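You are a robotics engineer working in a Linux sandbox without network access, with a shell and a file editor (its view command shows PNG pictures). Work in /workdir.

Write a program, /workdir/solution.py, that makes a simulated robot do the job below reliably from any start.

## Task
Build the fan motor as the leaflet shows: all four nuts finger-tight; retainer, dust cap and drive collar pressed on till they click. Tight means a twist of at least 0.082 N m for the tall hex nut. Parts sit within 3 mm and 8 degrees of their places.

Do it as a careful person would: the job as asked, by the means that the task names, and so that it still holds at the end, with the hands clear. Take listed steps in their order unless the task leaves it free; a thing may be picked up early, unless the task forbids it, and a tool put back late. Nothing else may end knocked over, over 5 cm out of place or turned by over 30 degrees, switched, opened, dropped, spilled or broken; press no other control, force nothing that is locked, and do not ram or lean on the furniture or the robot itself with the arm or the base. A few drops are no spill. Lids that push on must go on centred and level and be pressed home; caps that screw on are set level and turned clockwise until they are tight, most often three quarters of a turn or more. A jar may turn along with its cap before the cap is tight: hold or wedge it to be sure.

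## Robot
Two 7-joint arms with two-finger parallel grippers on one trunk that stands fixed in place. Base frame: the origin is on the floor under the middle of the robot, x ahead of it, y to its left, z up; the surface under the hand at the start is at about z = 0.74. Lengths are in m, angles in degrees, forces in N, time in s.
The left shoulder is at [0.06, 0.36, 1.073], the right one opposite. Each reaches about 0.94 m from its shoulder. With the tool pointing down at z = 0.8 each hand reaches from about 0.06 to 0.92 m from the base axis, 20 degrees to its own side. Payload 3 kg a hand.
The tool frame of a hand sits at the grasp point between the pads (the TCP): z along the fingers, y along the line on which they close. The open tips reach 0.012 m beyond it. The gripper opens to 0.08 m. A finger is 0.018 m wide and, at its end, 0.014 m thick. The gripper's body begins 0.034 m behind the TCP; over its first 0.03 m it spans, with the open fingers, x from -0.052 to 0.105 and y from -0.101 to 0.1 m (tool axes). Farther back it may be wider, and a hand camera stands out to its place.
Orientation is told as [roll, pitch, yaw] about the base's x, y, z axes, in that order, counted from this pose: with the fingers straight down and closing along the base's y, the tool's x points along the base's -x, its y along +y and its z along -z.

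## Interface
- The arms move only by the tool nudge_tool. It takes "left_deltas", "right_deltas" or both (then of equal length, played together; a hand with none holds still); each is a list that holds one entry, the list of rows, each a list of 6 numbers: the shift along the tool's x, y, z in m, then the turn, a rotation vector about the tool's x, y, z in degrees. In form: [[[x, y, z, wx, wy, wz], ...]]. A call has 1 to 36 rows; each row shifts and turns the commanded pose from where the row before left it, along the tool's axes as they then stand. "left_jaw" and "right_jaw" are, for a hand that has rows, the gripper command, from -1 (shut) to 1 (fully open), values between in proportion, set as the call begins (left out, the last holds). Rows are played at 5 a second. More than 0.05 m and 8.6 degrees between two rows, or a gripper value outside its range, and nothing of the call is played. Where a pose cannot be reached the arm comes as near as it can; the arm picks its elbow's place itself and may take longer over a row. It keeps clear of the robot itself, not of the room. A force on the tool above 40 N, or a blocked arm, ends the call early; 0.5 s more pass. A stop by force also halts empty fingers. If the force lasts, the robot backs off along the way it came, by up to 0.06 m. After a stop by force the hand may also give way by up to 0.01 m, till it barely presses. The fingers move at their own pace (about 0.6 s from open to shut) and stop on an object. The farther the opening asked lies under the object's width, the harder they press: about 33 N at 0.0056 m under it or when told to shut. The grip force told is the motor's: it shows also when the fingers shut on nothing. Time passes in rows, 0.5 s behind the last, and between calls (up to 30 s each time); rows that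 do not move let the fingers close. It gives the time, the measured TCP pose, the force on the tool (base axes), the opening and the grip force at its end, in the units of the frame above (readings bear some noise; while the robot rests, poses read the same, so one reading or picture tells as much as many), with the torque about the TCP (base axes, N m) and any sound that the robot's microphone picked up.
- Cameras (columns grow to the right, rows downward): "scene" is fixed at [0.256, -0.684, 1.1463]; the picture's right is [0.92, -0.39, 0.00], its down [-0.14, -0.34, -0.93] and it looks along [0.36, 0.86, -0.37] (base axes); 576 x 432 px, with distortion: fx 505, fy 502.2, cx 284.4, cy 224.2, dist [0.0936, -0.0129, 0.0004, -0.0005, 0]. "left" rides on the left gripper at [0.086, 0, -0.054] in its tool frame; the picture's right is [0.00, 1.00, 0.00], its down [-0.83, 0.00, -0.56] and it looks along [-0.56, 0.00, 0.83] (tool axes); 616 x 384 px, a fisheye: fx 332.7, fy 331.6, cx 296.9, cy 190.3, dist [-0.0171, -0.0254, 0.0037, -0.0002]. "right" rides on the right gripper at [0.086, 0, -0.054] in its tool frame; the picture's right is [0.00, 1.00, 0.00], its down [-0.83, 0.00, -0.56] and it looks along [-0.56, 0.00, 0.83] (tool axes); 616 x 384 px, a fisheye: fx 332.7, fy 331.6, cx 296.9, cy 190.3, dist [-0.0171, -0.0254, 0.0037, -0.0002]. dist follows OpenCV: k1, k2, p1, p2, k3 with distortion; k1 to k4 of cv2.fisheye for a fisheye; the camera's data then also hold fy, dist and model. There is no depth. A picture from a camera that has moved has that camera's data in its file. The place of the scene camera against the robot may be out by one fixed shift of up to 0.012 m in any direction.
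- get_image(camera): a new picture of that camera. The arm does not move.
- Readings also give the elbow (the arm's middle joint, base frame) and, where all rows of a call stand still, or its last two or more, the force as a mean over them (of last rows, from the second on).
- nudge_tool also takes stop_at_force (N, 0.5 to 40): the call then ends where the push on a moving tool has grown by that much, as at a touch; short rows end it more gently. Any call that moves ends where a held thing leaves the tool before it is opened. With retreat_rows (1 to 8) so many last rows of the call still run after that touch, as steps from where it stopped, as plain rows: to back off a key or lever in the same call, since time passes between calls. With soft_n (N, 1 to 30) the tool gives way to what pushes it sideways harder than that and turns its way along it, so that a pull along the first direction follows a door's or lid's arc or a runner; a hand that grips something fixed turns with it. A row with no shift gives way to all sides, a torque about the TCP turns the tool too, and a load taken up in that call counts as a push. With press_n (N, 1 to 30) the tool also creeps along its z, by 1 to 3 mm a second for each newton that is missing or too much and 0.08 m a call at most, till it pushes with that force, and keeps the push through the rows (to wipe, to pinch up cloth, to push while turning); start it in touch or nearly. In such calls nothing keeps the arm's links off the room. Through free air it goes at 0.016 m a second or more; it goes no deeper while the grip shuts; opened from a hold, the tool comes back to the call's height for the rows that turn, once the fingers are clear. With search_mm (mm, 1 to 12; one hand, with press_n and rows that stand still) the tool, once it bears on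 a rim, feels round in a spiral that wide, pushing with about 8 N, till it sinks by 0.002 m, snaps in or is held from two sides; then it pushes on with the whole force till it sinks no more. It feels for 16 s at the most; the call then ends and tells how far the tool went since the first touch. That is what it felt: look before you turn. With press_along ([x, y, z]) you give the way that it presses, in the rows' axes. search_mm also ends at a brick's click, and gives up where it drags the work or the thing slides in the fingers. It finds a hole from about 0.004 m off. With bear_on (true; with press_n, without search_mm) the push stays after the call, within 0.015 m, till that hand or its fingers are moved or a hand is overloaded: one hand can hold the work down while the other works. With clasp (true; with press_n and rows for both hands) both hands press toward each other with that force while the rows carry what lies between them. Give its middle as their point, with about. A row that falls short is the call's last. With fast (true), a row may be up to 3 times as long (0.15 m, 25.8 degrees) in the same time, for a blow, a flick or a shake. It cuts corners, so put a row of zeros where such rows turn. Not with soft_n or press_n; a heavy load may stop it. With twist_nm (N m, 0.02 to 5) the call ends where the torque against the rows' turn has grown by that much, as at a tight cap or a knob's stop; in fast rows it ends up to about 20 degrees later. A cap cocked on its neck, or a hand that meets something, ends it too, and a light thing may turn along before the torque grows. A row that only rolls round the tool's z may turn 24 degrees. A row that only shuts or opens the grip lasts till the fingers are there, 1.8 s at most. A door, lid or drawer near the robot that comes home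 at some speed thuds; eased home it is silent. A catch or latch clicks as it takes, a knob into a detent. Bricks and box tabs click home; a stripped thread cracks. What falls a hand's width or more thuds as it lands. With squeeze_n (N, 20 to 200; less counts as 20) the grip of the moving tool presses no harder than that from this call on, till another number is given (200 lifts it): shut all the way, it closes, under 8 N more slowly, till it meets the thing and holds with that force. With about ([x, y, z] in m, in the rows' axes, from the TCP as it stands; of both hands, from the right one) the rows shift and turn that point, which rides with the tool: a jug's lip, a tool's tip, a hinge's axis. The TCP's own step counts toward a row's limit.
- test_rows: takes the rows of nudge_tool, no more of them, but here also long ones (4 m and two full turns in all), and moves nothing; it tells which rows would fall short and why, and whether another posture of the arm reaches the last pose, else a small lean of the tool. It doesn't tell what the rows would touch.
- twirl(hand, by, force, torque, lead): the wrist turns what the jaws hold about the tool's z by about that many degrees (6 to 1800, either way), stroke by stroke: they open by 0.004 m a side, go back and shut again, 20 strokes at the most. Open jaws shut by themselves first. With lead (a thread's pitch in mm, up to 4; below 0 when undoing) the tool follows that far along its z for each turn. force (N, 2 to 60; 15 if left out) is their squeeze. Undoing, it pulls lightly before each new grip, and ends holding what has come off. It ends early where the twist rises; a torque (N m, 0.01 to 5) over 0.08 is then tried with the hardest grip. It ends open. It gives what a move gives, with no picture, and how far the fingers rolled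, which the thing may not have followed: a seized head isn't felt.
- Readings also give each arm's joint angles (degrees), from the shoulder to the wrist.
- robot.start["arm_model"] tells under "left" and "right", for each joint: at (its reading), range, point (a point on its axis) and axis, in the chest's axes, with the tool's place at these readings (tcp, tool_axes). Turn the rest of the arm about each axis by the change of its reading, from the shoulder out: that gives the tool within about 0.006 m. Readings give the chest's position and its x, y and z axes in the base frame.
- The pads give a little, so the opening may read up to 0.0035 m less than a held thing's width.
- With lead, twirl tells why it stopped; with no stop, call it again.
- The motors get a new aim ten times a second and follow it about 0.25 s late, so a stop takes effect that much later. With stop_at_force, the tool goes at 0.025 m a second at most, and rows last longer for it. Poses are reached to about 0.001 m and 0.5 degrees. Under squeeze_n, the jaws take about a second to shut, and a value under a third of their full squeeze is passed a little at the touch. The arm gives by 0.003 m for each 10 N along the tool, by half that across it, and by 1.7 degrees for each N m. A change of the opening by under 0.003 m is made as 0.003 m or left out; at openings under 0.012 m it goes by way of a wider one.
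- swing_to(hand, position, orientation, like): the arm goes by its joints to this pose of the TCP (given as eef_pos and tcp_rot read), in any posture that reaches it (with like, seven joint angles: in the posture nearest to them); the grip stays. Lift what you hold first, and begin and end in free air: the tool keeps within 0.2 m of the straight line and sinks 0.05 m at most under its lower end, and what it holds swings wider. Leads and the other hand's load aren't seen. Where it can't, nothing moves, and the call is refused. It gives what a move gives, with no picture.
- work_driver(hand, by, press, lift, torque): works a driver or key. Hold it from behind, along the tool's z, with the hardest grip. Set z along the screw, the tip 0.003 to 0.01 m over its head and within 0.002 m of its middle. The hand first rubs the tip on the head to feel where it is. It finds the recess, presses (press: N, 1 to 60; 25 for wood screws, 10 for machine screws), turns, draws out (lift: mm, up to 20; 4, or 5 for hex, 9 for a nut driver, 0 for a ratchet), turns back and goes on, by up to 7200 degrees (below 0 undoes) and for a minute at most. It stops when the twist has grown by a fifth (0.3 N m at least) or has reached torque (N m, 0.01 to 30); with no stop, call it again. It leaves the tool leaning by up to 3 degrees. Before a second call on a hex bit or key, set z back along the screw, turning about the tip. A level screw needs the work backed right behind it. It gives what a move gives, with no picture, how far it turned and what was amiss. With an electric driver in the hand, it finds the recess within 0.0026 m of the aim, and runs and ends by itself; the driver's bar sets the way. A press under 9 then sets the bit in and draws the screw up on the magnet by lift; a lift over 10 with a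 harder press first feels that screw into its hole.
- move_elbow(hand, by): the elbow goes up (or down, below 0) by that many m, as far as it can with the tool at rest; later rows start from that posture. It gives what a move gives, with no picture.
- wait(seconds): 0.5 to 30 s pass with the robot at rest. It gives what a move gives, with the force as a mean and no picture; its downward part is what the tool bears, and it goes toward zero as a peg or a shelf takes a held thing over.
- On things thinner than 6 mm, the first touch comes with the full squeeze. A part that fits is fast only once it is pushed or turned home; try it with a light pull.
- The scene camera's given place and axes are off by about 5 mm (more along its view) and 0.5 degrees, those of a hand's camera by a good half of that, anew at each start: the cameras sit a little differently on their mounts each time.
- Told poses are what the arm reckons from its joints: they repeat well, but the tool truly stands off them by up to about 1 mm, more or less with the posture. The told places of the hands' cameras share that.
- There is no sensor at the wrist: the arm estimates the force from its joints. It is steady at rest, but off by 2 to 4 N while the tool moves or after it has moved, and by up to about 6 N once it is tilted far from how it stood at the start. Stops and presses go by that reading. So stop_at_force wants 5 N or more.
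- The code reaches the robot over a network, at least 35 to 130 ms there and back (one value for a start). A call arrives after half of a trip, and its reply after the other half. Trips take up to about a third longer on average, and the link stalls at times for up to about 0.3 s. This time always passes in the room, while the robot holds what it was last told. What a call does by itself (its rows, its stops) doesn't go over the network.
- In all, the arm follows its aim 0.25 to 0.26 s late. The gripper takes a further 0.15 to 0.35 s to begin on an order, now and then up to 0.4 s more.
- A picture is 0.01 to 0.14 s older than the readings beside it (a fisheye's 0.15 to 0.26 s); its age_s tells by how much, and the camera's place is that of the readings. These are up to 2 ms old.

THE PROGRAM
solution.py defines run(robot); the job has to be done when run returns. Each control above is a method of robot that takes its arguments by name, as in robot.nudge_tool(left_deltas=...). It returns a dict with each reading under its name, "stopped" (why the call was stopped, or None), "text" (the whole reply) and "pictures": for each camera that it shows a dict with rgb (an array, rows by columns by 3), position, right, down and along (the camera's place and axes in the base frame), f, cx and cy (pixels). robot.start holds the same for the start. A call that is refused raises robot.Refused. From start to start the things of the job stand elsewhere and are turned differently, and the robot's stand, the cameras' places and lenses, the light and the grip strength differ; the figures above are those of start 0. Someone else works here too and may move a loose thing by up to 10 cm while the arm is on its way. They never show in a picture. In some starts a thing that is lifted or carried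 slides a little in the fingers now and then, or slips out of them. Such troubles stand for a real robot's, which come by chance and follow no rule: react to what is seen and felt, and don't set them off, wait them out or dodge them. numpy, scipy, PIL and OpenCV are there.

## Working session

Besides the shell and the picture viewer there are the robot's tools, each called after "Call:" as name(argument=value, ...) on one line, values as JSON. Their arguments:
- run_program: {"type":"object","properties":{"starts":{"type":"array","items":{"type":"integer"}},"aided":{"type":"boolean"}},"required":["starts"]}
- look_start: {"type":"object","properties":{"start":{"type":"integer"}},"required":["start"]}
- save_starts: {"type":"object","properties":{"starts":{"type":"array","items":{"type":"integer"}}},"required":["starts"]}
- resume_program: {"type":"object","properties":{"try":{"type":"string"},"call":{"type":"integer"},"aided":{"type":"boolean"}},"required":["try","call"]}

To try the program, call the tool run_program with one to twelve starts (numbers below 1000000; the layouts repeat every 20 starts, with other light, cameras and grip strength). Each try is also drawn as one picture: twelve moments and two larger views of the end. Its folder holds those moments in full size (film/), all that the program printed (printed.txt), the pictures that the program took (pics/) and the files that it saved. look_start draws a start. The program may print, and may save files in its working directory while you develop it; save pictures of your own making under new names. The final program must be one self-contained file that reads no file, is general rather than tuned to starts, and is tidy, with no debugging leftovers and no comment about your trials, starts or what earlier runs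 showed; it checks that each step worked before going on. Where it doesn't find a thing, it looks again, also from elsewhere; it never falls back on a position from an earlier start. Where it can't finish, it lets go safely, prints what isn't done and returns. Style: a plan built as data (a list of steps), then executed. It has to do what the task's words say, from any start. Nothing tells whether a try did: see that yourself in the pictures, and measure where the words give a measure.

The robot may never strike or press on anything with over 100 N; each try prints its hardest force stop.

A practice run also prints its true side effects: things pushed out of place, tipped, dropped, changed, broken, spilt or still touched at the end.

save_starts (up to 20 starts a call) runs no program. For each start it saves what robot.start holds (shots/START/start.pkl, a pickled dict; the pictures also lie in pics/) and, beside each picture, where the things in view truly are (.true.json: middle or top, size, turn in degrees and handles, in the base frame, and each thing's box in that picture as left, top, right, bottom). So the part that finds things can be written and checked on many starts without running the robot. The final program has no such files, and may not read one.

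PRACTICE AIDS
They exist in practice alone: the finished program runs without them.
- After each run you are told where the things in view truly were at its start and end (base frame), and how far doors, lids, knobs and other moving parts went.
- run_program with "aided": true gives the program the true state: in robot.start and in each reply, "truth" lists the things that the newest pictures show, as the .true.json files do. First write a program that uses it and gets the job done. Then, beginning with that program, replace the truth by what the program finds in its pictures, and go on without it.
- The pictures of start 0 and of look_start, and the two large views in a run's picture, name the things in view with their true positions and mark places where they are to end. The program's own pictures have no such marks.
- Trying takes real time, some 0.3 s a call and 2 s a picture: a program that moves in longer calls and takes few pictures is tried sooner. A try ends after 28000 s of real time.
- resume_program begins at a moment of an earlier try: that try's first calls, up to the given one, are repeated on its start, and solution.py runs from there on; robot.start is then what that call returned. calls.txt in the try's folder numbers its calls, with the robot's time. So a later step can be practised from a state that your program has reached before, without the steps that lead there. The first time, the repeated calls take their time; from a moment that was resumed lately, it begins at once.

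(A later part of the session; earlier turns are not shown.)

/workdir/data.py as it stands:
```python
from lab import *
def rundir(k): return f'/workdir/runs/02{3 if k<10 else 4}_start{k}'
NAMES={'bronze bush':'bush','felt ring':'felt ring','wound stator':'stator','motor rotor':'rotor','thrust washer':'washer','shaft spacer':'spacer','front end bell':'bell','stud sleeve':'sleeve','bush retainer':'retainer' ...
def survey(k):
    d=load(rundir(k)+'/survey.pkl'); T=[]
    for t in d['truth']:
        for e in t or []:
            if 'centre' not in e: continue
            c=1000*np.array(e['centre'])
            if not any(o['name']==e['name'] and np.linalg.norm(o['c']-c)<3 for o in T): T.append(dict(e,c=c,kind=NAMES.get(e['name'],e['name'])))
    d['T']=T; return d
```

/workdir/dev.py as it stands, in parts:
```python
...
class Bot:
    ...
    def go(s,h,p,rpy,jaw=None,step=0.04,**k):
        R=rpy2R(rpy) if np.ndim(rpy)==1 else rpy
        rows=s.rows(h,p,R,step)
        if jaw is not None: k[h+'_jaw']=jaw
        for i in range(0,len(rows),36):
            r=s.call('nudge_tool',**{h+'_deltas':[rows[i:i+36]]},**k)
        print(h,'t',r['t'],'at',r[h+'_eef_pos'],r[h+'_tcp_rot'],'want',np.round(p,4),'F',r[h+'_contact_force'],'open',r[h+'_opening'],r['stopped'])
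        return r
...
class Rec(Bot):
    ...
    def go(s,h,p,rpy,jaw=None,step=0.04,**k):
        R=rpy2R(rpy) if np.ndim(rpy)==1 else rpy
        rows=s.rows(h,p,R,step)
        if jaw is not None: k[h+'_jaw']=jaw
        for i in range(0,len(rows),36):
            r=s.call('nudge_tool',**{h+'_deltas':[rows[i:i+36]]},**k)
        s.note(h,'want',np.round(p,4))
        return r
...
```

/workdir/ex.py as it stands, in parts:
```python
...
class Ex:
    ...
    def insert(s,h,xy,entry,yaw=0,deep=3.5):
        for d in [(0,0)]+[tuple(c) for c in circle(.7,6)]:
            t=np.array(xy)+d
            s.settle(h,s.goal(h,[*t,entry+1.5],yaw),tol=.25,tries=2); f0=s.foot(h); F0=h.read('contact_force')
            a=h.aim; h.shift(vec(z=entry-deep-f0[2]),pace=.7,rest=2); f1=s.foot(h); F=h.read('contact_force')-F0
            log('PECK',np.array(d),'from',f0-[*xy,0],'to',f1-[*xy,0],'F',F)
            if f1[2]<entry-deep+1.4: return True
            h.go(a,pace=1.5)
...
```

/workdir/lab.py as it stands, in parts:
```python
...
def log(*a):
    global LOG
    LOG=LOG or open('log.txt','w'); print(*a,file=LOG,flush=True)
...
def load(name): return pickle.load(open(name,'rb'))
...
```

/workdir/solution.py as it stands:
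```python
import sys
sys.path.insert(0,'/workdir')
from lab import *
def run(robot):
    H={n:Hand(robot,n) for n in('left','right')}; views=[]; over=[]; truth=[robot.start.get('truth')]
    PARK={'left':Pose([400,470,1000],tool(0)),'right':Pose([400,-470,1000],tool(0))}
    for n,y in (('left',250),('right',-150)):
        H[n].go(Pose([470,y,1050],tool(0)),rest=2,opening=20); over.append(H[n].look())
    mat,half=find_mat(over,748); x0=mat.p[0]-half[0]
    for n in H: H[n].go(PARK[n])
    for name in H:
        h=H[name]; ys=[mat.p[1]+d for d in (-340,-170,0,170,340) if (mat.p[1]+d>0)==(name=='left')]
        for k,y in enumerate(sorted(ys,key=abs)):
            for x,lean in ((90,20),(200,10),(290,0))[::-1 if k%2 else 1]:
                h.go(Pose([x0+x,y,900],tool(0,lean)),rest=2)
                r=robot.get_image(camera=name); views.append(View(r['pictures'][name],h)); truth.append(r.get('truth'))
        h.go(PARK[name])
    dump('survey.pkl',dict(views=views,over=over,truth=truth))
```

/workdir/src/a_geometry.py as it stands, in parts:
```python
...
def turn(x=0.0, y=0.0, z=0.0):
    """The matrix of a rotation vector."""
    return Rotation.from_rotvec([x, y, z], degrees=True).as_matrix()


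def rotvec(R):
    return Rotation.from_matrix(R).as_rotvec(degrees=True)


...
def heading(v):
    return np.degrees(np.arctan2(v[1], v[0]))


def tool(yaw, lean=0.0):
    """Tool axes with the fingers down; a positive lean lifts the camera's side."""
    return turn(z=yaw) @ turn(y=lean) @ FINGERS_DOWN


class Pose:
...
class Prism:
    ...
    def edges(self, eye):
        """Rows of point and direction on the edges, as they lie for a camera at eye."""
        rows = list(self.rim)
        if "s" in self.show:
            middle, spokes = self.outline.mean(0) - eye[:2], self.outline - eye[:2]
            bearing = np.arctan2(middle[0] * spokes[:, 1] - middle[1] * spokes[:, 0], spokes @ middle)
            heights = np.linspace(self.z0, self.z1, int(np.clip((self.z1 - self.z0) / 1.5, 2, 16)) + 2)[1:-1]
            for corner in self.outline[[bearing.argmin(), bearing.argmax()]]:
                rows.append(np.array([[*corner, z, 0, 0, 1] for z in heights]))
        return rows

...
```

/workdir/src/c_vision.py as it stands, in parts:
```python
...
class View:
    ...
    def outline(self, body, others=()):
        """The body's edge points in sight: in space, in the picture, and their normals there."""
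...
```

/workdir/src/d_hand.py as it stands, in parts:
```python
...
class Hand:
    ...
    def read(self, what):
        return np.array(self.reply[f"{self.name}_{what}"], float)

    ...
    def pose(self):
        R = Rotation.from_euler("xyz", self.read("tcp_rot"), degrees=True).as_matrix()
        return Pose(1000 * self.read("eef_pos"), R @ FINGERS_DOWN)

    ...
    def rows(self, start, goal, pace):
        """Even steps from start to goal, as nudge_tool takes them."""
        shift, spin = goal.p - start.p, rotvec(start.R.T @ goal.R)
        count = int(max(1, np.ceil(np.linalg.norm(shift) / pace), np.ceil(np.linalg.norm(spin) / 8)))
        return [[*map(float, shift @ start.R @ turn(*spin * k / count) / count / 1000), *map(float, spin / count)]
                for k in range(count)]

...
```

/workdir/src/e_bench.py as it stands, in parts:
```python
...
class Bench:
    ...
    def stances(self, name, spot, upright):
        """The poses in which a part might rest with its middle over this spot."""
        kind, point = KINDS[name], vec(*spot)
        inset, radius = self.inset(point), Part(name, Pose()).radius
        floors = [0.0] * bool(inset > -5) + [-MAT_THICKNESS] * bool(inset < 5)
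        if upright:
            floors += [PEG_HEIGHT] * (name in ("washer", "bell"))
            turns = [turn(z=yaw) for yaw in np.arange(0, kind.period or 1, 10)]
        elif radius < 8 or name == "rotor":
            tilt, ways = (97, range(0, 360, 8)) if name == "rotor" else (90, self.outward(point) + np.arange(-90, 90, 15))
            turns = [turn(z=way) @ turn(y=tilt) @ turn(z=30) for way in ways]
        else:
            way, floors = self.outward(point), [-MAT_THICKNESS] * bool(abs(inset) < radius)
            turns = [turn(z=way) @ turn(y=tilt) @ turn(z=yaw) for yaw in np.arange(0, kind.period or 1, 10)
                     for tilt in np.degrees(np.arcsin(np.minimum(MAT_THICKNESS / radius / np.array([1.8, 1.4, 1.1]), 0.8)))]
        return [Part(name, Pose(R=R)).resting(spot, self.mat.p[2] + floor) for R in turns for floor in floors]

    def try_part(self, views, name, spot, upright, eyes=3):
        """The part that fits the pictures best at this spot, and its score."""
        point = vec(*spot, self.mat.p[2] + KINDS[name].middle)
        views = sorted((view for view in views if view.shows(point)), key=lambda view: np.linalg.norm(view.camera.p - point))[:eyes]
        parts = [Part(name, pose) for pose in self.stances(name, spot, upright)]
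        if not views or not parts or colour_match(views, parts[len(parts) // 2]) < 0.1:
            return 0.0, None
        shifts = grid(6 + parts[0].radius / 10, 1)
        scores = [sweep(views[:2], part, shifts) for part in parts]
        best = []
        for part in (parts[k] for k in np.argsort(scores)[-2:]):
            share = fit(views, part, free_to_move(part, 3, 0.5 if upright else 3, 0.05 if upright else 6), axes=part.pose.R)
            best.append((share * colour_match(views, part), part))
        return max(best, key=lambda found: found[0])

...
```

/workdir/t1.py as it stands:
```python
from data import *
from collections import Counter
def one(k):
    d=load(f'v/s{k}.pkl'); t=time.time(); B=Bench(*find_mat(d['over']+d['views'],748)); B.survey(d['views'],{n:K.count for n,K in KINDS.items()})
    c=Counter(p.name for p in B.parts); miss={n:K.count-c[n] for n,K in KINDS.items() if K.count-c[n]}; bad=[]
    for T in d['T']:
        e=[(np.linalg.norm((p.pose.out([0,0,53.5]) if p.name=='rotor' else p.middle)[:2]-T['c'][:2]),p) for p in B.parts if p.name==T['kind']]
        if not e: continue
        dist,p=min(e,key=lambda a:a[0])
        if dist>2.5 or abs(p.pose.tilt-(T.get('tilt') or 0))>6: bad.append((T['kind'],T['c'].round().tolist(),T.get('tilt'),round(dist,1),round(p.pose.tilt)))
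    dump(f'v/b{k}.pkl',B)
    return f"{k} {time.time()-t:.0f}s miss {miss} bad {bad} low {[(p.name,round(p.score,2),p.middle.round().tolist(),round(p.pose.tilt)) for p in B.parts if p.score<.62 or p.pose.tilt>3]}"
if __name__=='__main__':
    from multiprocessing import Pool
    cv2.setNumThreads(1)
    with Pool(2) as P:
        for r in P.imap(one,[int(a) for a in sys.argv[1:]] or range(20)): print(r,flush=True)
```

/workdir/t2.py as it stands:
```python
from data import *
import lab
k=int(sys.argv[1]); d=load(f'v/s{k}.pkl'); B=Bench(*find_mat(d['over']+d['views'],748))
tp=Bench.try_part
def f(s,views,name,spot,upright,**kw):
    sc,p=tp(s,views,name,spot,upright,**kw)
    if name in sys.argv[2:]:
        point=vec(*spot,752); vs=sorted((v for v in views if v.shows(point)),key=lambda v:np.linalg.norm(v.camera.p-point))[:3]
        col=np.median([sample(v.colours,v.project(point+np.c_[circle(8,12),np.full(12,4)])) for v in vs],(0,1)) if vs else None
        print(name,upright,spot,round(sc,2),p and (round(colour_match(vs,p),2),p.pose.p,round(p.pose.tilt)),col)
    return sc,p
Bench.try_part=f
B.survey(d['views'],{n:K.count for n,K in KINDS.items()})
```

View /workdir/v/t.png

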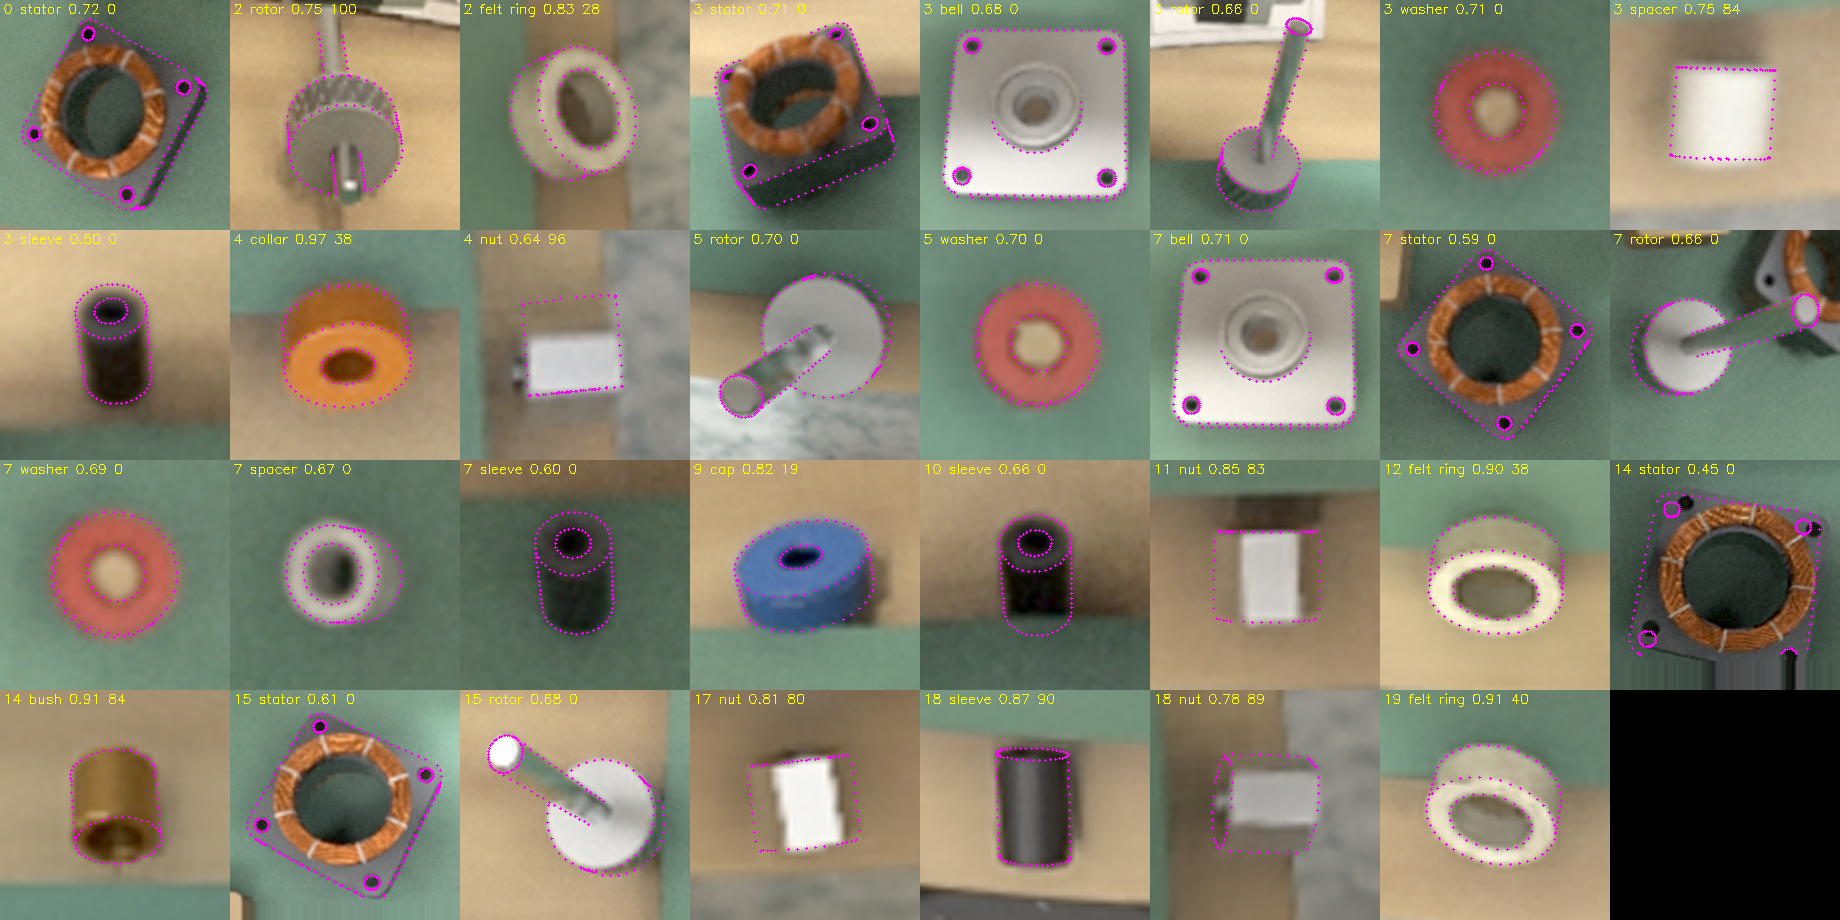

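```bash
cd /workdir && python3 - <<'E'
s=open('src/e_bench.py').read()
s=s.replace('turns = [turn(z=yaw) for yaw in np.arange(0, kind.period or 1, 10)]','turns = [turn(z=yaw) for yaw in np.arange(0, kind.period or 1, 10 if radius < 20 else 4)]')
s=s.replace("0.05 if upright else 6), axes=part.pose.R)","0.05 if upright else 3), axes=part.pose.R,\n                        reaches=(5, 4, 3, 2, 1.5))")
s=s.replace("for k in np.argsort(scores)[-2:]","for k in np.argsort(scores)[-3:]")
open('src/e_bench.py','w').write(s)
s=open('src/a_geometry.py').read()
s=s.replace('''            for corner in self.outline[[bearing.argmin(), bearing.argmax()]]:''','''            for corner in self.outline if len(self.outline) == 6 else self.outline[[bearing.argmin(), bearing.argmax()]]:''')
open('src/a_geometry.py','w').write(s)
E
OMP_NUM_THREADS=1 python3 t1.py | sed 's/np.float64//g' | grep -v 'miss {} bad \[\] low \[\]' | cut -c1-190; python3 t2.py 6 stator | grep -v "0.0 None"
```

```text
2 30s miss {} bad [] low [('rotor', 0.75, [864.0, 73.0, 758.0], 101), ('felt ring', 0.82, [568.0, -448.0, 749.0], 28)]
3 41s miss {} bad [] low [('spacer', 0.76, [463.0, 437.0, 748.0], 85), ('sleeve', 0.51, [841.0, 169.0, 750.0], 0)]
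4 34s miss {} bad [] low [('collar', 0.98, [422.0, -364.0, 750.0], 39), ('nut', 0.79, [583.0, -401.0, 746.0], 87)]
7 36s miss {} bad [] low [('stator', 0.6, [539.0, 287.0, 772.0], 0), ('sleeve', 0.61, [704.0, 113.0, 757.0], 0)]
9 36s miss {} bad [] low [('cap', 0.84, [790.0, -160.0, 749.0], 19)]
11 32s miss {} bad [('nut', [416.0, -204.0, 746.0], 90, (0.6), 84)] low [('nut', 0.87, [416.0, -205.0, 746.0], 84)]
12 31s miss {} bad [] low [('felt ring', 0.89, [323.0, -157.0, 750.0], 37)]
14 31s miss {} bad [] low [('bush', 0.9, [793.0, -248.0, 746.0], 85)]
17 35s miss {} bad [] low [('nut', 0.83, [359.0, -316.0, 746.0], 81)]
18 33s miss {} bad [] low [('sleeve', 0.89, [314.0, -136.0, 745.0], 90), ('nut', 0.8, [486.0, -254.0, 745.0], 89)]
19 39s miss {} bad [] low [('felt ring', 0.91, [423.0, 207.0, 751.0], 40)]
stator True [624.  -2.] 0.09 (np.float64(0.3), array([624.7 ,  -2.66, 747.4 ]), 0) [0.31 0.15 0.12]
stator True [475. 375.] 0.77 (1.0, array([476.03, 372.99, 747.9 ]), 0) [ 0.35 -0.03 -0.54]
stator True [914. 112.] 0.04 (np.float64(0.06), array([920.17, 120.73, 739.39]), 0) [0.32 0.14 0.75]
stator True [914. -61.] 0.11 (np.float64(0.58), array([914.23, -68.14, 739.78]), 0) [0.32 0.13 0.66]
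stator True [914.  -9.] 0.11 (np.float64(0.76), array([904.42,  -0.12, 739.64]), 0) [0.33 0.13 0.61]
stator True [914.  43.] 0.27 (np.float64(0.82), array([922.68,  45.11, 739.09]), 0) [0.4  0.12 0.01]
```

```bash
cd /workdir && for r in 012 013 014 015 016 017 021; do echo "--- $r"; sed -n '/def run/,$p' runs/${r}_start0/solution.py | cut -c1-260 | tail -n +2 | head -22; done
```

```text
--- 012
    e=Ex(robot,'/workdir/runs/010_start0/s3a.pkl'); L,R=e.H['left'],e.H['right']
    e.kind='retainer'; e.held=Pose([-0.13,-0.22,16.51],FINGERS_DOWN)
    for k in range(8):
        L.shift(vec(z=-2),pace=.7,rest=2); log('press',e.foot(L),L.read('contact_force'),L.reply['text'].split('chest axes')[-1][60:])
        if L.read('contact_force')[2]>32 or L.reply['stopped']: break
    L.shift(vec(z=2*k+1),pace=1,rest=2); log('up',e.foot(L),L.read('contact_force')); e.eye(L,'after')
    L.shift(vec(z=3),pace=1,rest=2); log('up',e.foot(L),L.read('contact_force')); e.eye(L,'after')
--- 013
    e=Ex(robot,'/workdir/runs/010_start0/s3a.pkl'); L,R=e.H['left'],e.H['right']
    e.kind='retainer'; e.held=Pose([-0.13,-0.22,16.51],FINGERS_DOWN)
    L.go(rest=15,press_n=28); log('press',e.foot(L),L.reply['text'][-200:])
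    L.go(rest=3); log('after',e.foot(L))
    e.release(L,(0,0,11.3)); e.save('s3')
    e.pick(L,'stator',(479,180,748),yaw=-27,pyaw=-27); e.over(L,(0,0),75.6-8.3,high=85); e.insert(L,(0,0),75.6-8.3,deep=4.5); e.down(L,12,pace=2); e.release(L,(0,0,15.5)); e.save('s4')
    e.pick(L,'rotor',(742,182,748)); e.over(L,(0,0),50,high=85); e.down(L,23,pace=2); e.insert(L,(0,0),21.3); e.insert(L,(0,0),18.6);e.down(L,2,pace=1); e.release(L,(0,0,4.),extra=12)
    vs=[]
    for yaw in (0,-80,80):
        L.go(Pose(e.base['left'].p+vec(z=140),tool(yaw)),rest=3); vs.append(L.look())
    e.shaft(L,vs,held=False,zs=3); e.save('s5')
    e.pick(L,'washer',(497,400,755)); e.onshaft(L,69); e.letgo(L,(0,0,40.3)); e.save('s6')
    e.pick(L,'spacer',(642,199,748)); e.onshaft(L,63); e.letgo(L,(0,0,44)); e.save('s7')
--- 014
    e=Ex(robot,'/workdir/runs/013_start0/s6.pkl'); L,R=e.H['left'],e.H['right']
    e.pick(L,'spacer',(642,199,748),yaw=-90); e.onshaft(L,63); e.letgo(L,(0,0,44)); e.save('s7')
    e.park(L)
    for k,(p,yaw) in enumerate([((673,7,748),90),((428,6,748),0),((567,-216,748),0),((702,105,748),180)]):
        xy=STUDS[k]
        if k==3: e.pick(R,'sleeve',p,yaw=-0.1+179)
        else: e.pick(R,'sleeve',p,yaw=yaw)
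        e.over(R,xy,75.6,high=120); ok=e.insert(R,xy,75.6,deep=4.5); log('inserted',ok); e.down(R,59,pace=2); e.letgo(R,(*xy,41.3)); e.save('s8%d'%k)
        if k==2: break
--- 015
    e=Ex(robot,'/workdir/runs/013_start0/s6.pkl'); L,R=e.H['left'],e.H['right']
    e.pick(L,'spacer',(642,199,748),yaw=-90); e.onshaft(L,63); e.letgo(L,(0,0,44)); e.save('s7')
    e.park(L)
    for k,(p,yaw) in enumerate([((673,7,748),90),((428,6,748),0),((567,-216,748),0),((702,105,748),180)]):
        xy=STUDS[k]
        if k==3: e.pick(R,'sleeve',p,yaw=-0.1+179)
        else: e.pick(R,'sleeve',p,yaw=yaw)
        e.over(R,xy,75.6,high=120); ok=e.insert(R,xy,75.6,deep=4.5); log('inserted',ok); e.down(R,59,pace=2); e.letgo(R,(*xy,41.3)); e.save('s8%d'%k)
        if k==2: break
--- 016
    e=Ex(robot,'/workdir/runs/007_start0/H.pkl'); L,R=e.H['left'],e.H['right']
    c=robot.start['pictures']['scene']; C=np.array([c['right'],c['down'],c['along']]).T; p0=1000*np.array(c['position'])
    out=[]
    for a,o in ((0,40),(90,80),(90,14),(-90,14)):
        # tool z along picture's down
        Rz=np.c_[-C[:,0],C[:,2],C[:,1]]
        if np.linalg.det(Rz)<0: Rz[:,1]*=-1
        Rz=Rotation.from_matrix(Rz).as_matrix()
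        g=Pose(p0+C[:,2]*400+C[:,1]*60,Rz@turn(z=a))
        R.go(g,rest=4,opening=o)
        out.append((R.pose,R.opening,e.robot.get_image(camera='scene')['pictures']['scene']))
    dump('g.pkl',out)
--- 017
    e=Ex(robot,'/workdir/runs/015_start0/s82.pkl'); L,R=e.H['left'],e.H['right']
    e.pick(R,'sleeve',(702,105,748),lean=35)
    R.shift(vec(z=90)); g=Pose(R.aim.p+vec(-160,-190,0),R.aim.R); R.go(g); z=748+3-R.pose.out(e.held.p)[2]; R.shift(vec(z=z),rest=2); R.shift(vec(z=-4),pace=.7,rest=2)
    p=R.pose.out(e.held.p); log('set',p); R.jaws(30); R.shift(vec(z=50))
    e.pick(R,'sleeve',(*p[:2],748)); xy=STUDS[3]
    e.over(R,xy,75.6,high=120); ok=e.insert(R,xy,75.6,deep=4.5); log('inserted',ok); e.down(R,59,pace=2); e.letgo(R,(*xy,41.6)); e.save('s83')
    e.pick(R,'bell',(627,-50,756),tips=.5); e.save('s9a')
    e.over(R,(0,0),111+30,high=150); v=R.look(); t=e.shaft(R,[v]); ok=e.insert(R,t[:2],t[2],deep=6); log('inserted',ok)
    e.down(R,95,pace=2); e.eye(R,'bell mid'); R.go(e.goal(R,(0,0,80),0),pace=3,rest=2); e.eye(R,'bell low')
    ok=e.insert(R,(0,0),75.6,deep=4.5); log('inserted',ok); e.down(R,67,pace=1.5); e.letgo(R,(0,0,60.2)); e.save('s9')
    vs=[]
    for yaw in (0,-80,80):
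        R.go(Pose(e.base['right'].p+vec(z=135),tool(yaw)),rest=3); vs.append(R.look())
    b=Body(SHAPES['bell'],e.base['right']*Pose([0,0,60.2])); sc=fit(vs,b,(2,2,3,1,1,2)); log('bell',sc,ps(e.base['right'].inverse()*b.pose))
    for v in vs: e.show('bell',v,[b])
    e.pick(R,'nut',(599,-249,748),yaw=0,pyaw=-146+30,tips=5); e.save('s10a')
--- 021
    e=Ex(robot,'/workdir/runs/017_start0/s10a.pkl'); L,R=e.H['left'],e.H['right']
    for n in e.base: e.base[n]=Pose([639.7,100.9,748.1],turn(z=-.9))
    R.shift(vec(z=70))
    def thread(h):
        e.over(h,(0,0),110+14,high=135); v=h.look(); t=e.shaft(h,[v]); ok=e.insert(h,t[:2],t[2],deep=4.5); log('inserted',ok); assert ok
    e.pick(R,'bush',(652,-132,748)); thread(R); R.go(e.goal(R,(0,0,100),0),pace=2); e.down(R,73,pace=2); e.eye(R,'b'); e.insert(R,(0,0),69.3,deep=3); e.down(R,63); e.letgo(R,(0,0,65.6)); e.save('s12')
    e.park(R)
    e.pick(L,'felt ring',(570,469,748)); e.over(L,(0,0),115,high=135); e.down(L,83,pace=3); e.eye(L,'f'); e.insert(L,(0,0),79.5); e.down(L,71.3); e.letgo(L,(0,0,69.4)); e.save('s13')
    e.pick(L,'cap',(456,102,748)); thread(L); L.go(e.goal(L,(0,0,95),0),pace=2); e.down(L,68,pace=1); e.save('s14a'); e.press(L); e.letgo(L,(0,0,72)); e.save('s14')
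    e.park(L)
    e.pick(R,'collar',(763,-156,748)); thread(R); R.go(e.goal(R,(0,0,100),0),pace=2); e.down(R,78,pace=1); e.save('s15a'); e.press(R); e.letgo(R,(0,0,82)); e.save('s15')
```

```bash
cd /workdir && for r in 018 019 020; do echo "--- $r"; sed -n '/def run/,$p' runs/${r}_start0/solution.py | cut -c1-220 | tail -n +2 | head -24; done; grep -v "^base" runs/020_start0/log.txt | cut -c1-130 | awk 'NR>6' | sed -e 's/\[[-0-9.]*, [-0-9.]*, \([-0-9.]*\)\] \[[-0-9.]*, [-0-9.]*, /\1 [/' | head -60
```

```text
--- 018
    e=Ex(robot,'/workdir/runs/017_start0/s10a.pkl'); L,R=e.H['left'],e.H['right']
    e.kind='nut'; e.held=Pose([-0.14,-0.1,16.37],R.pose.R.T@turn(z=-116.11))
    xy=STUDS[1]; Y=80
    e.over(R,xy,75.6,yaw=Y,high=120)
    for k in range(7):
        R.shift(vec(z=-1.2),pace=.7,rest=2); log('foot',e.foot(R)-[*xy,0],R.read('contact_force'))
        if R.read('contact_force')[2]>5: break
    v=e.eye(R); e.show('on',v,[],at=R.pose.out(e.held.p),r=70); e.save('s10b')
    for k in range(4):
        R.go(Pose(R.aim.p,turn(z=-15)@R.aim.R),rest=2); log('turned',e.foot(R)-[*xy,0],R.read('contact_force'),R.read('moment'))
    v=e.eye(R); e.show('t',v,[],at=R.pose.out(e.held.p),r=70)
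    R.jaws(20); R.go(Pose(R.aim.p,turn(z=60)@R.aim.R),rest=3); v=e.eye(R,held=False); e.show('open',v,[],at=R.pose.out(e.held.p),r=70); e.save('s10c')
    for k in range(3):
        R.reply=e.robot.twirl(hand='right',by=180,lead=0.8,torque=0.1); log(R.reply['text'].split('chest axes')[-1][60:])
        v=e.eye(R,held=False); e.show('tw',v,[],at=R.pose.out(e.held.p),r=70)
--- 019
    e=Ex(robot,'/workdir/runs/017_start0/s10a.pkl'); L,R=e.H['left'],e.H['right']
    e.base=load('/workdir/runs/018_start0/s10c.pkl')['base']
    xy=STUDS[1]; Z=[[0.]*6]
    def nut(tag):
        R.go(rest=2); v=e.eye(R,held=False); B=e.base['right']
        b=Body(SHAPES['nut'],B*Pose([*xy,69],turn(z=R.pose.yaw-B.yaw))); sweep([v],b,np.outer(np.arange(-5,5,.25),UP)); sc=fit([v],b,(.3,.3,3,1,1,10))
        log('NUT',tag,round(sc,2),B.into(b.pose.p),'yaw vs hand',round(b.pose.yaw-R.pose.yaw,1),'base',B.p,round(B.yaw,2)); e.show(tag,v,[b],r=70); return B.into(b.pose.p)[2]
    z=nut('0')
    for k in range(60):
        R.play(Z*5+[[0,0,0,0,0,20.]]*3+Z*2,opening=0)
        R.play(Z*4+[[0,0,0,0,0,-20.]]*3,opening=21)
        if k%3==2:
            z=nut(str(k+1)); B=e.base['right']
            if abs(B.yaw)>4: break
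            want=B.p[2]+max(z+6.5,72.5)+12
            if R.pose.p[2]-want>1: R.shift(vec(z=want-R.pose.p[2]))
--- 020
    e=Ex(robot,'/workdir/runs/017_start0/s10a.pkl'); L,R=e.H['left'],e.H['right']
    e.base['right']=Pose([639.14,100.47,748.17],turn(z=-1.1))
    xy=STUDS[1]; Z=[[0.]*6]
    def nut(tag):
        v=e.eye(R,held=False); B=e.base['right']
        b=Body(SHAPES['nut'],B*Pose([*xy,65.6],turn(z=R.pose.yaw-B.yaw))); sc=fit([v],b,(.3,.3,3,1,1,10))
        log('NUT',tag,round(sc,2),B.into(b.pose.p),'yaw vs hand',round(b.pose.yaw-R.pose.yaw,1),'base',B.p,round(B.yaw,2)); e.show(tag,v,[b],r=70)
    for s in range(4):
        R.go(rest=6,opening=0); F0=R.read('contact_force')
        for k in range(4):
            F=R.read('contact_force')-F0; d=R.aim.moved(vec(F[0]*.15,F[1]*.15,-2.3)); R.go(d,pace=.8,rest=2)
        for k in range(10):
            R.go(Pose(R.aim.p,turn(z=-3)@R.aim.R),Pose(R.aim.p,turn(z=-6)@R.aim.R),rest=4); 
            if k%2: nut('%d.%d'%(s,k))
        R.go(rest=6); R.go(rest=8,opening=21); R.go(rest=6)
        R.go(Pose([615.9,77.3,832.8],tool(80)),rest=3); nut('open')
        if abs(e.base['right'].yaw)>4: break
 #7 r  832.1 [68.1] F [-5.2, -3.7, 16.0] Mz -0.04 o 11.2 33.4  
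NUT 0.1 0.88 [-23.04 -23.22  65.4 ] yaw vs hand 1.3 base [639.46 100.67 748.15] -0.96
 #9 r  832.1 [61.9] F [-5.2, -4.0, 16.6] Mz 0.03 o 11.2 32.8  
 #10 r  832.1 [55.9] F [-2.2, -1.6, 16.4] Mz -0.01 o 11.2 33.0  
NUT 0.3 0.93 [-22.99 -23.43  65.71] yaw vs hand -0.1 base [639.31 100.7  748.2 ] -0.93
 #12 r  832.1 [49.9] F [-2.2, -0.5, 15.0] Mz -0.08 o 11.2 32.9  
 #13 r  832.1 [44.0] F [-3.9, -2.6, 15.0] Mz 0.05 o 11.2 33.3  
NUT 0.5 0.89 [-23.09 -23.42  65.68] yaw vs hand 0.8 base [639.68 100.85 748.04] -1.08
 #15 r  832.1 [38.2] F [-2.0, -2.4, 15.1] Mz 0.07 o 11.2 33.2  
 #16 r  832.0 [32.2] F [-3.6, -3.8, 15.8] Mz 0.13 o 11.2 33.2  
NUT 0.7 0.89 [-23.11 -23.44  65.68] yaw vs hand -0.1 base [639.51 100.71 748.09] -1.1
 #18 r  832.0 [25.9] F [-2.7, -3.0, 15.2] Mz 0.08 o 11.2 32.8  
 #19 r  832.0 [20.0] F [-3.6, -2.4, 16.1] Mz 0.11 o 11.2 32.4  
NUT 0.9 0.83 [-23.1  -23.58  65.72] yaw vs hand 1.2 base [639.57 100.74 748.13] -1.29
 #21 r  832.0 [20.1] F [-3.5, -2.5, 16.2] Mz 0.1 o 11.2 33.1  
 #22 r  831.8 [20.1] F [0.5, -3.1, 1.9] Mz 0.07 o 21.0 0.0 {'right_jaw': -0.47} 
 #23 r  831.8 [20.1] F [0.5, -3.2, 1.8] Mz 0.08 o 21.0 0.0  
 #24 r  831.9 [80.1] F [1.6, -2.2, 1.2] Mz 0.03 o 21.0 0.1  
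NUT open 0.87 [-22.84 -23.3   65.11] yaw vs hand -0.4 base [639.42 100.61 748.69] -0.99
 #26 r  831.9 [80.1] F [1.5, -2.6, 1.2] Mz 0.04 o 11.2 32.8 {'right_jaw': -1.0} 
 #27 r  831.9 [80.1] F [0.4, -3.5, 5.1] Mz 0.02 o 11.2 32.8  
 #28 r  831.9 [80.1] F [0.1, -3.0, 9.8] Mz 0.02 o 11.2 32.9  
 #29 r  831.9 [80.1] F [-1.3, -4.4, 13.5] Mz 0.03 o 11.2 33.2  
 #30 r  831.9 [80.1] F [-1.6, -6.3, 18.7] Mz 0.03 o 11.2 32.8  
 #31 r  831.9 [74.5] F [-2.8, -5.7, 18.6] Mz -0.06 o 11.2 33.0  
 #32 r  831.8 [68.1] F [-1.8, -6.8, 17.7] Mz -0.04 o 11.2 33.3  
NUT 1.1 0.86 [-23.02 -23.3   65.28] yaw vs hand -0.7 base [639.73 100.85 748.3 ] -0.88
 #34 r  831.8 [62.3] F [-3.2, -6.1, 19.1] Mz -0.1 o 11.2 33.1  
 #35 r  831.8 [56.2] F [-4.1, -3.8, 17.8] Mz 0.02 o 11.2 33.3  
NUT 1.3 0.91 [-23.08 -23.44  65.45] yaw vs hand 0.6 base [639.75 100.88 748.32] -0.83
 #37 r  831.8 [50.5] F [-2.1, -5.3, 17.3] Mz 0.07 o 11.2 32.8  
 #38 r  831.8 [44.5] F [-2.7, -6.3, 16.8] Mz 0.04 o 11.2 33.6  
NUT 1.5 0.87 [-23.07 -23.4   65.69] yaw vs hand 1.5 base [639.91 101.09 747.99] -0.83
 #40 r  831.8 [38.3] F [-1.4, -6.6, 17.2] Mz 0.02 o 11.2 32.9  
 #41 r  831.7 [32.5] F [-1.2, -6.8, 16.8] Mz 0.08 o 11.2 32.5  
NUT 1.7 0.81 [-23.11 -23.39  65.64] yaw vs hand 0.9 base [639.77 101.08 748.03] -0.86
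 #43 r  831.7 [26.4] F [-0.6, -5.4, 14.8] Mz 0.02 o 11.2 33.2  
 #44 r  831.7 [20.6] F [-2.3, -3.9, 16.3] Mz 0.04 o 11.2 33.0  
NUT 1.9 0.78 [-23.19 -23.39  65.64] yaw vs hand 0.3 base [639.84 101.05 748.03] -0.74
 #46 r  831.7 [20.5] F [-2.3, -3.9, 16.3] Mz 0.02 o 11.2 33.2  
 #47 r  831.7 [20.5] F [0.5, -0.4, 0.4] Mz 0.01 o 21.3 0.0 {'right_jaw': -0.47} 
 #48 r  831.7 [20.5] F [0.4, -0.4, 0.4] Mz 0.01 o 21.3 0.2  
 #49 r  830.6 [80.4] F [0.9, -2.7, 1.1] Mz 0.01 o 21.3 0.1  
NUT open 0.89 [-22.93 -23.36  65.37] yaw vs hand -0.2 base [639.74 101.1  748.27] -0.79
 #51 r  830.6 [80.4] F [0.7, -4.1, 0.7] Mz 0.02 o 11.5 33.1 {'right_jaw': -1.0} 
 #52 r  830.6 [80.4] F [-0.6, -5.3, 5.1] Mz 0.01 o 11.5 33.2  
 #53 r  830.6 [80.4] F [-2.1, -6.7, 8.6] Mz -0.01 o 11.5 32.5  
 #54 r  830.8 [80.4] F [-2.2, -5.6, 12.8] Mz 0.01 o 11.5 33.2  
 #55 r  830.8 [80.4] F [0.4, -4.2, 15.1] Mz 0.04 o 11.5 32.6  
 #56 r  830.6 [74.6] F [0.7, -2.0, 15.6] Mz 0.01 o 11.5 32.9  
 #57 r  830.4 [68.5] F [1.5, 0.3, 15.5] Mz -0.07 o 11.5 32.9  
NUT 2.1 0.87 [-23.03 -23.37  65.34] yaw vs hand -0.3 base [639.57 100.87 748.41] -0.87
 #59 r  830.3 [62.5] F [1.2, -2.0, 15.5] Mz 0.09 o 11.5 33.4  
 #60 r  830.0 [56.6] F [0.3, -1.2, 15.9] Mz 0.1 o 11.5 32.9  
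NUT 2.3 0.84 [-23.03 -23.38  65.43] yaw vs hand 2.5 base [639.62 100.8  748.27] -0.94
 #62 r  829.7 [50.8] F [0.9, -3.1, 15.6] Mz 0.17 o 11.5 32.5  
 #63 r  829.1 [44.7] F [0.6, -2.6, 13.5] Mz 0.21 o 12.3 33.0  
NUT 2.5 0.88 [-23.03 -23.4   65.53] yaw vs hand 10.4 base [640.   100.95 748.01] -1.07
 #65 r  828.6 [38.8] F [2.2, -2.7, 12.7] Mz 0.1 o 12.6 33.5  
 #66 r  827.9 [32.9] F [-0.3, 0.2, 13.3] Mz 0.12 o 12.9 33.6  
```

```bash
cd /workdir && python3 - <<'E'
from lab import *
s=load('shots/3/start.pkl'); print([k for k in s if k not in('pictures',)]); print(s['chest position'],s['chest axes']); m=s['arm_model']['left']; print(m.keys() if isinstance(m,dict) else type(m)); print([j['range'] for j in m['joints']] if 'joints' in m else m)
print([load(f'shots/{k}/start.pkl')['chest position'] for k in range(0,20,4)])
E
```

```text
['stopped', 'text', 't', 'left_eef_pos', 'left_tcp_rot', 'left_contact_force', 'left_moment', 'left_opening', 'left_finger_force', 'left_joint angles', 'left_elbow', 'right_eef_pos', 'right_tcp_rot', 'right_contact_force', 'right_moment', 'right_opening', 'right_finger_force', 'right_joint angles', 'right_elbow', 'chest position', 'chest axes', 'arm_model']
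[0.0, -0.0, 1.073] [[1.0, 0.0004, 0.0], [-0.0004, 1.0, 0.0], [0.0, 0.0, 1.0]]
dict_keys(['at', 'range', 'point', 'axis', 'slides', 'tcp', 'tool_axes'])
{'at': [0.68, -7.84, -2.18, 128.01, -0.48, 59.96, -1.08], 'range': [[-164.0, 164.0], [-99.0, 99.0], [-164.0, 164.0], [6.0, 174.0], [-164.0, 164.0], [-33.0, 179.0], [-209.0, 119.0]], 'point': [[0.06, 0.36, 0.0], [0.06, 0.36, 0.0], [0.0169, 0.3605, 0.313], [0.0986, 0.3627, 0.3243], [0.4719, 0.3717, 0.2026], [0.4719, 0.3717, 0.2026], [0.5597, 0.3738, 0.0954]], 'axis': [[0.0, 0.0, -1.0], [0.0119, 0.9999, 0.0], [0.1364, -0.0016, -0.9907], [-0.0258, 0.9997, -0.0052], [-0.8643, -0.0197, 0.5026], [-0.0216, 0.9998, 0.002], [0.0024, -0.002, 1.0]], 'slides': [False, False, False, False, False, False, False], 'tcp': [0.5594, 0.374, -0.0046], 'tool_axes': [[-1.0, -0.0028, 0.0024], [-0.0028, 1.0, 0.002], [-0.0024, 0.002, -1.0]]}
[[-0.0001, 0.0001, 1.073], [0.0001, -0.0001, 1.0729], [-0.0001, 0.0002, 1.073], [-0.0001, 0.0, 1.073], [0.0001, -0.0, 1.0729]]
```

```bash
cd /workdir && python3 - <<'E'
from lab import *
s=load('shots/3/start.pkl'); m=s['arm_model']['right']; print(m['at'],m['range'],m['axis'][-1],s['right_eef_pos'],s['right_tcp_rot'],s['right_joint angles'])
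E
cat > solution.py <<'E'
import sys
sys.path.insert(0,'/workdir')
from lab import *
def run(robot):
    for n,sy in (('left',360),('right',-360)):
        h=Hand(robot,n); o=Hand(robot,'right' if n=='left' else 'left'); o.go(Pose([400,-sy*1.3,1000],tool(0)))
        for (x,dy) in ((620,-np.sign(sy)*300),(330,-np.sign(sy)*220),(800,-np.sign(sy)*250)):
          p=vec(x,sy+dy,770); b=heading(p-vec(60,sy))
          for lean in (0,-25,45,80,-55):
            ok=[]
            for tw in range(-210,211,30):
                a=h.aim; rows=[]
                for t in np.linspace(0,1,7)[1:]:
                    g=Pose(h.aim.p+(p+vec(z=60*(abs(lean)>50))-h.aim.p)*t,tool((b+tw)*t,lean*t))
                    rows.append([*map(float,(g.p-a.p)@a.R/1000),*map(float,rotvec(a.R.T@g.R))]); a=g
                r=robot.test_rows(**{n+'_deltas':[rows]}); ok.append(tw if 'every row is in reach' in r['text'] else None)
            log(n,p,round(b),lean,[t for t in ok if t is not None])
E
```

```text
[19.11, -6.9, 5.57, 126.27, 0.78, 60.59, 24.29] [[-164.0, 164.0], [-99.0, 99.0], [-164.0, 164.0], [6.0, 174.0], [-164.0, 164.0], [-33.0, 179.0], [-209.0, 119.0]] [-0.0001, 0.0001, -1.0] [0.5202, -0.1468, 1.073] [0.0, 0.0, 0.0] [19.1, -6.9, 5.6, 126.3, 0.8, 60.6, 24.3]
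```

Call:
run_program(starts=[0])

```text
start 0: the program ran to its end; ended at 69 s after 452 calls; force stops 0; side effects: none; picture: runs/025_start0/film.png
truly, at the start (base frame, m): bronze bush middle [0.531, 0.106, 0.755], turned -109.0 degrees; felt ring middle [0.57, 0.469, 0.752], turned 71.0 degrees; bronze bush middle [0.652, -0.132, 0.755], turned -32.0 degrees; felt ring middle [0.536, 0.0, 0.752], turned -35.0 degrees; wound stator middle [0.479, 0.18, 0.765], turned 153.0 degrees; motor rotor middle [0.742, 0.182, 0.801], turned 45.0 degrees; thrust washer middle [0.497, 0.4, 0.757], turned -90.0 degrees; shaft spacer middle [0.642, 0.199, 0.755], turned -176.0 degrees; front end bell middle [0.627, -0.05, 0.762], turned -90.0 degrees; stud sleeve middle [0.673, 0.007, 0.757], turned -103.0 degrees; stud sleeve middle [0.428, 0.006, 0.757], turned -77.0 degrees; stud sleeve middle [0.567, -0.216, 0.757], turned 98.0 degrees; stud sleeve middle [0.702, 0.105, 0.757], turned -39.0 degrees; bush retainer middle [0.585, 0.312, 0.753], turned 135.0 degrees; tall hex nut middle [0.599, -0.249, 0.754], turned -146.0 degrees; tall hex nut middle [0.533, -0.19, 0.754], turned 160.0 degrees
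truly, at the end (base frame, m): bronze bush middle [0.531, 0.106, 0.755], turned -109.0 degrees; felt ring middle [0.57, 0.469, 0.752], turned 71.0 degrees; bronze bush middle [0.652, -0.132, 0.755], turned -32.0 degrees; felt ring middle [0.536, 0.0, 0.752], turned -35.0 degrees; wound stator middle [0.479, 0.18, 0.765], turned 153.0 degrees; motor rotor middle [0.742, 0.182, 0.801], turned 45.0 degrees; thrust washer middle [0.497, 0.4, 0.757], turned -90.0 degrees; shaft spacer middle [0.642, 0.199, 0.755], turned -176.0 degrees; front end bell middle [0.627, -0.05, 0.762], turned -90.0 degrees; stud sleeve middle [0.673, 0.007, 0.757], turned -103.0 degrees; stud sleeve middle [0.428, 0.006, 0.757], turned -77.0 degrees; stud sleeve middle [0.567, -0.216, 0.757], turned 98.0 degrees; stud sleeve middle [0.702, 0.105, 0.757], turned -39.0 degrees; bush retainer middle [0.585, 0.312, 0.753], turned 135.0 degrees; tall hex nut middle [0.599, -0.249, 0.754], turned -146.0 degrees; tall hex nut middle [0.533, -0.19, 0.754], turned 160.0 degrees
```

```bash
cd /workdir && python3 - <<'E'
import re
for l in open('runs/025_start0/log.txt'):
    a,b=l.rsplit('[',1); t=eval('['+b); print(a, (t[0],t[-1],'gaps' if len(t)!=(t[-1]-t[0])//30+1 else '') if t else None, t if t and len(t)!=(t[-1]-t[0])//30+1 else '')
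E
```

```text
left [620.  60. 770.] -28 0  (-210, 150, '') 
left [620.  60. 770.] -28 -25  (-210, 120, '') 
left [620.  60. 770.] -28 45  (-210, 210, 'gaps') [-210, -180, -150, -120, -90, -60, -30, 30, 60, 90, 120, 150, 180, 210]
left [620.  60. 770.] -28 80  (-180, 180, 'gaps') [-180, -150, -120, -90, -60, 60, 90, 120, 150, 180]
left [620.  60. 770.] -28 -55  (-120, 120, '') 
left [330. 140. 770.] -39 0  (-210, 150, '') 
left [330. 140. 770.] -39 -25  (-210, 150, '') 
left [330. 140. 770.] -39 45  (-210, 150, 'gaps') [-210, -150, -120, -90, -60, -30, 0, 30, 60, 90, 120, 150]
left [330. 140. 770.] -39 80  (-150, 150, '') 
left [330. 140. 770.] -39 -55  (-210, 150, 'gaps') [-210, -180, -150, -120, -90, -60, -30, 60, 90, 120, 150]
left [800. 110. 770.] -19 0  (-210, 120, '') 
left [800. 110. 770.] -19 -25  (-90, 90, '') 
left [800. 110. 770.] -19 45  (-210, 180, 'gaps') [-210, -180, -150, -120, -90, 90, 120, 150, 180]
left [800. 110. 770.] -19 80  (-150, 150, 'gaps') [-150, -120, 120, 150]
left [800. 110. 770.] -19 -55  (-90, 90, '') 
right [620. -60. 770.] 28 0  (-180, 210, '') 
right [620. -60. 770.] 28 -25  (-180, 210, '') 
right [620. -60. 770.] 28 45  (-180, 210, 'gaps') [-180, -150, -120, -90, -60, -30, 0, 30, 60, 90, 120, 180, 210]
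right [620. -60. 770.] 28 80  (-210, 150, '') 
right [620. -60. 770.] 28 -55  (-180, 210, 'gaps') [-180, -150, -120, -90, -60, 0, 30, 60, 90, 120, 150, 180, 210]
right [ 330. -140.  770.] 39 0  None 
right [ 330. -140.  770.] 39 -25  None 
right [ 330. -140.  770.] 39 45  (-60, -30, '') 
right [ 330. -140.  770.] 39 80  (-150, 0, '') 
right [ 330. -140.  770.] 39 -55  (90, 180, '') 
right [ 800. -110.  770.] 19 0  (-180, 210, '') 
right [ 800. -110.  770.] 19 -25  (-150, 210, '') 
right [ 800. -110.  770.] 19 45  (-210, 210, '') 
right [ 800. -110.  770.] 19 80  (-210, 150, 'gaps') [-210, -180, -150, -120, -90, 60, 90, 120, 150]
right [ 800. -110.  770.] 19 -55  (-150, 210, 'gaps') [-150, -120, -90, -60, -30, 0, 30, 60, 90, 120, 210]
```

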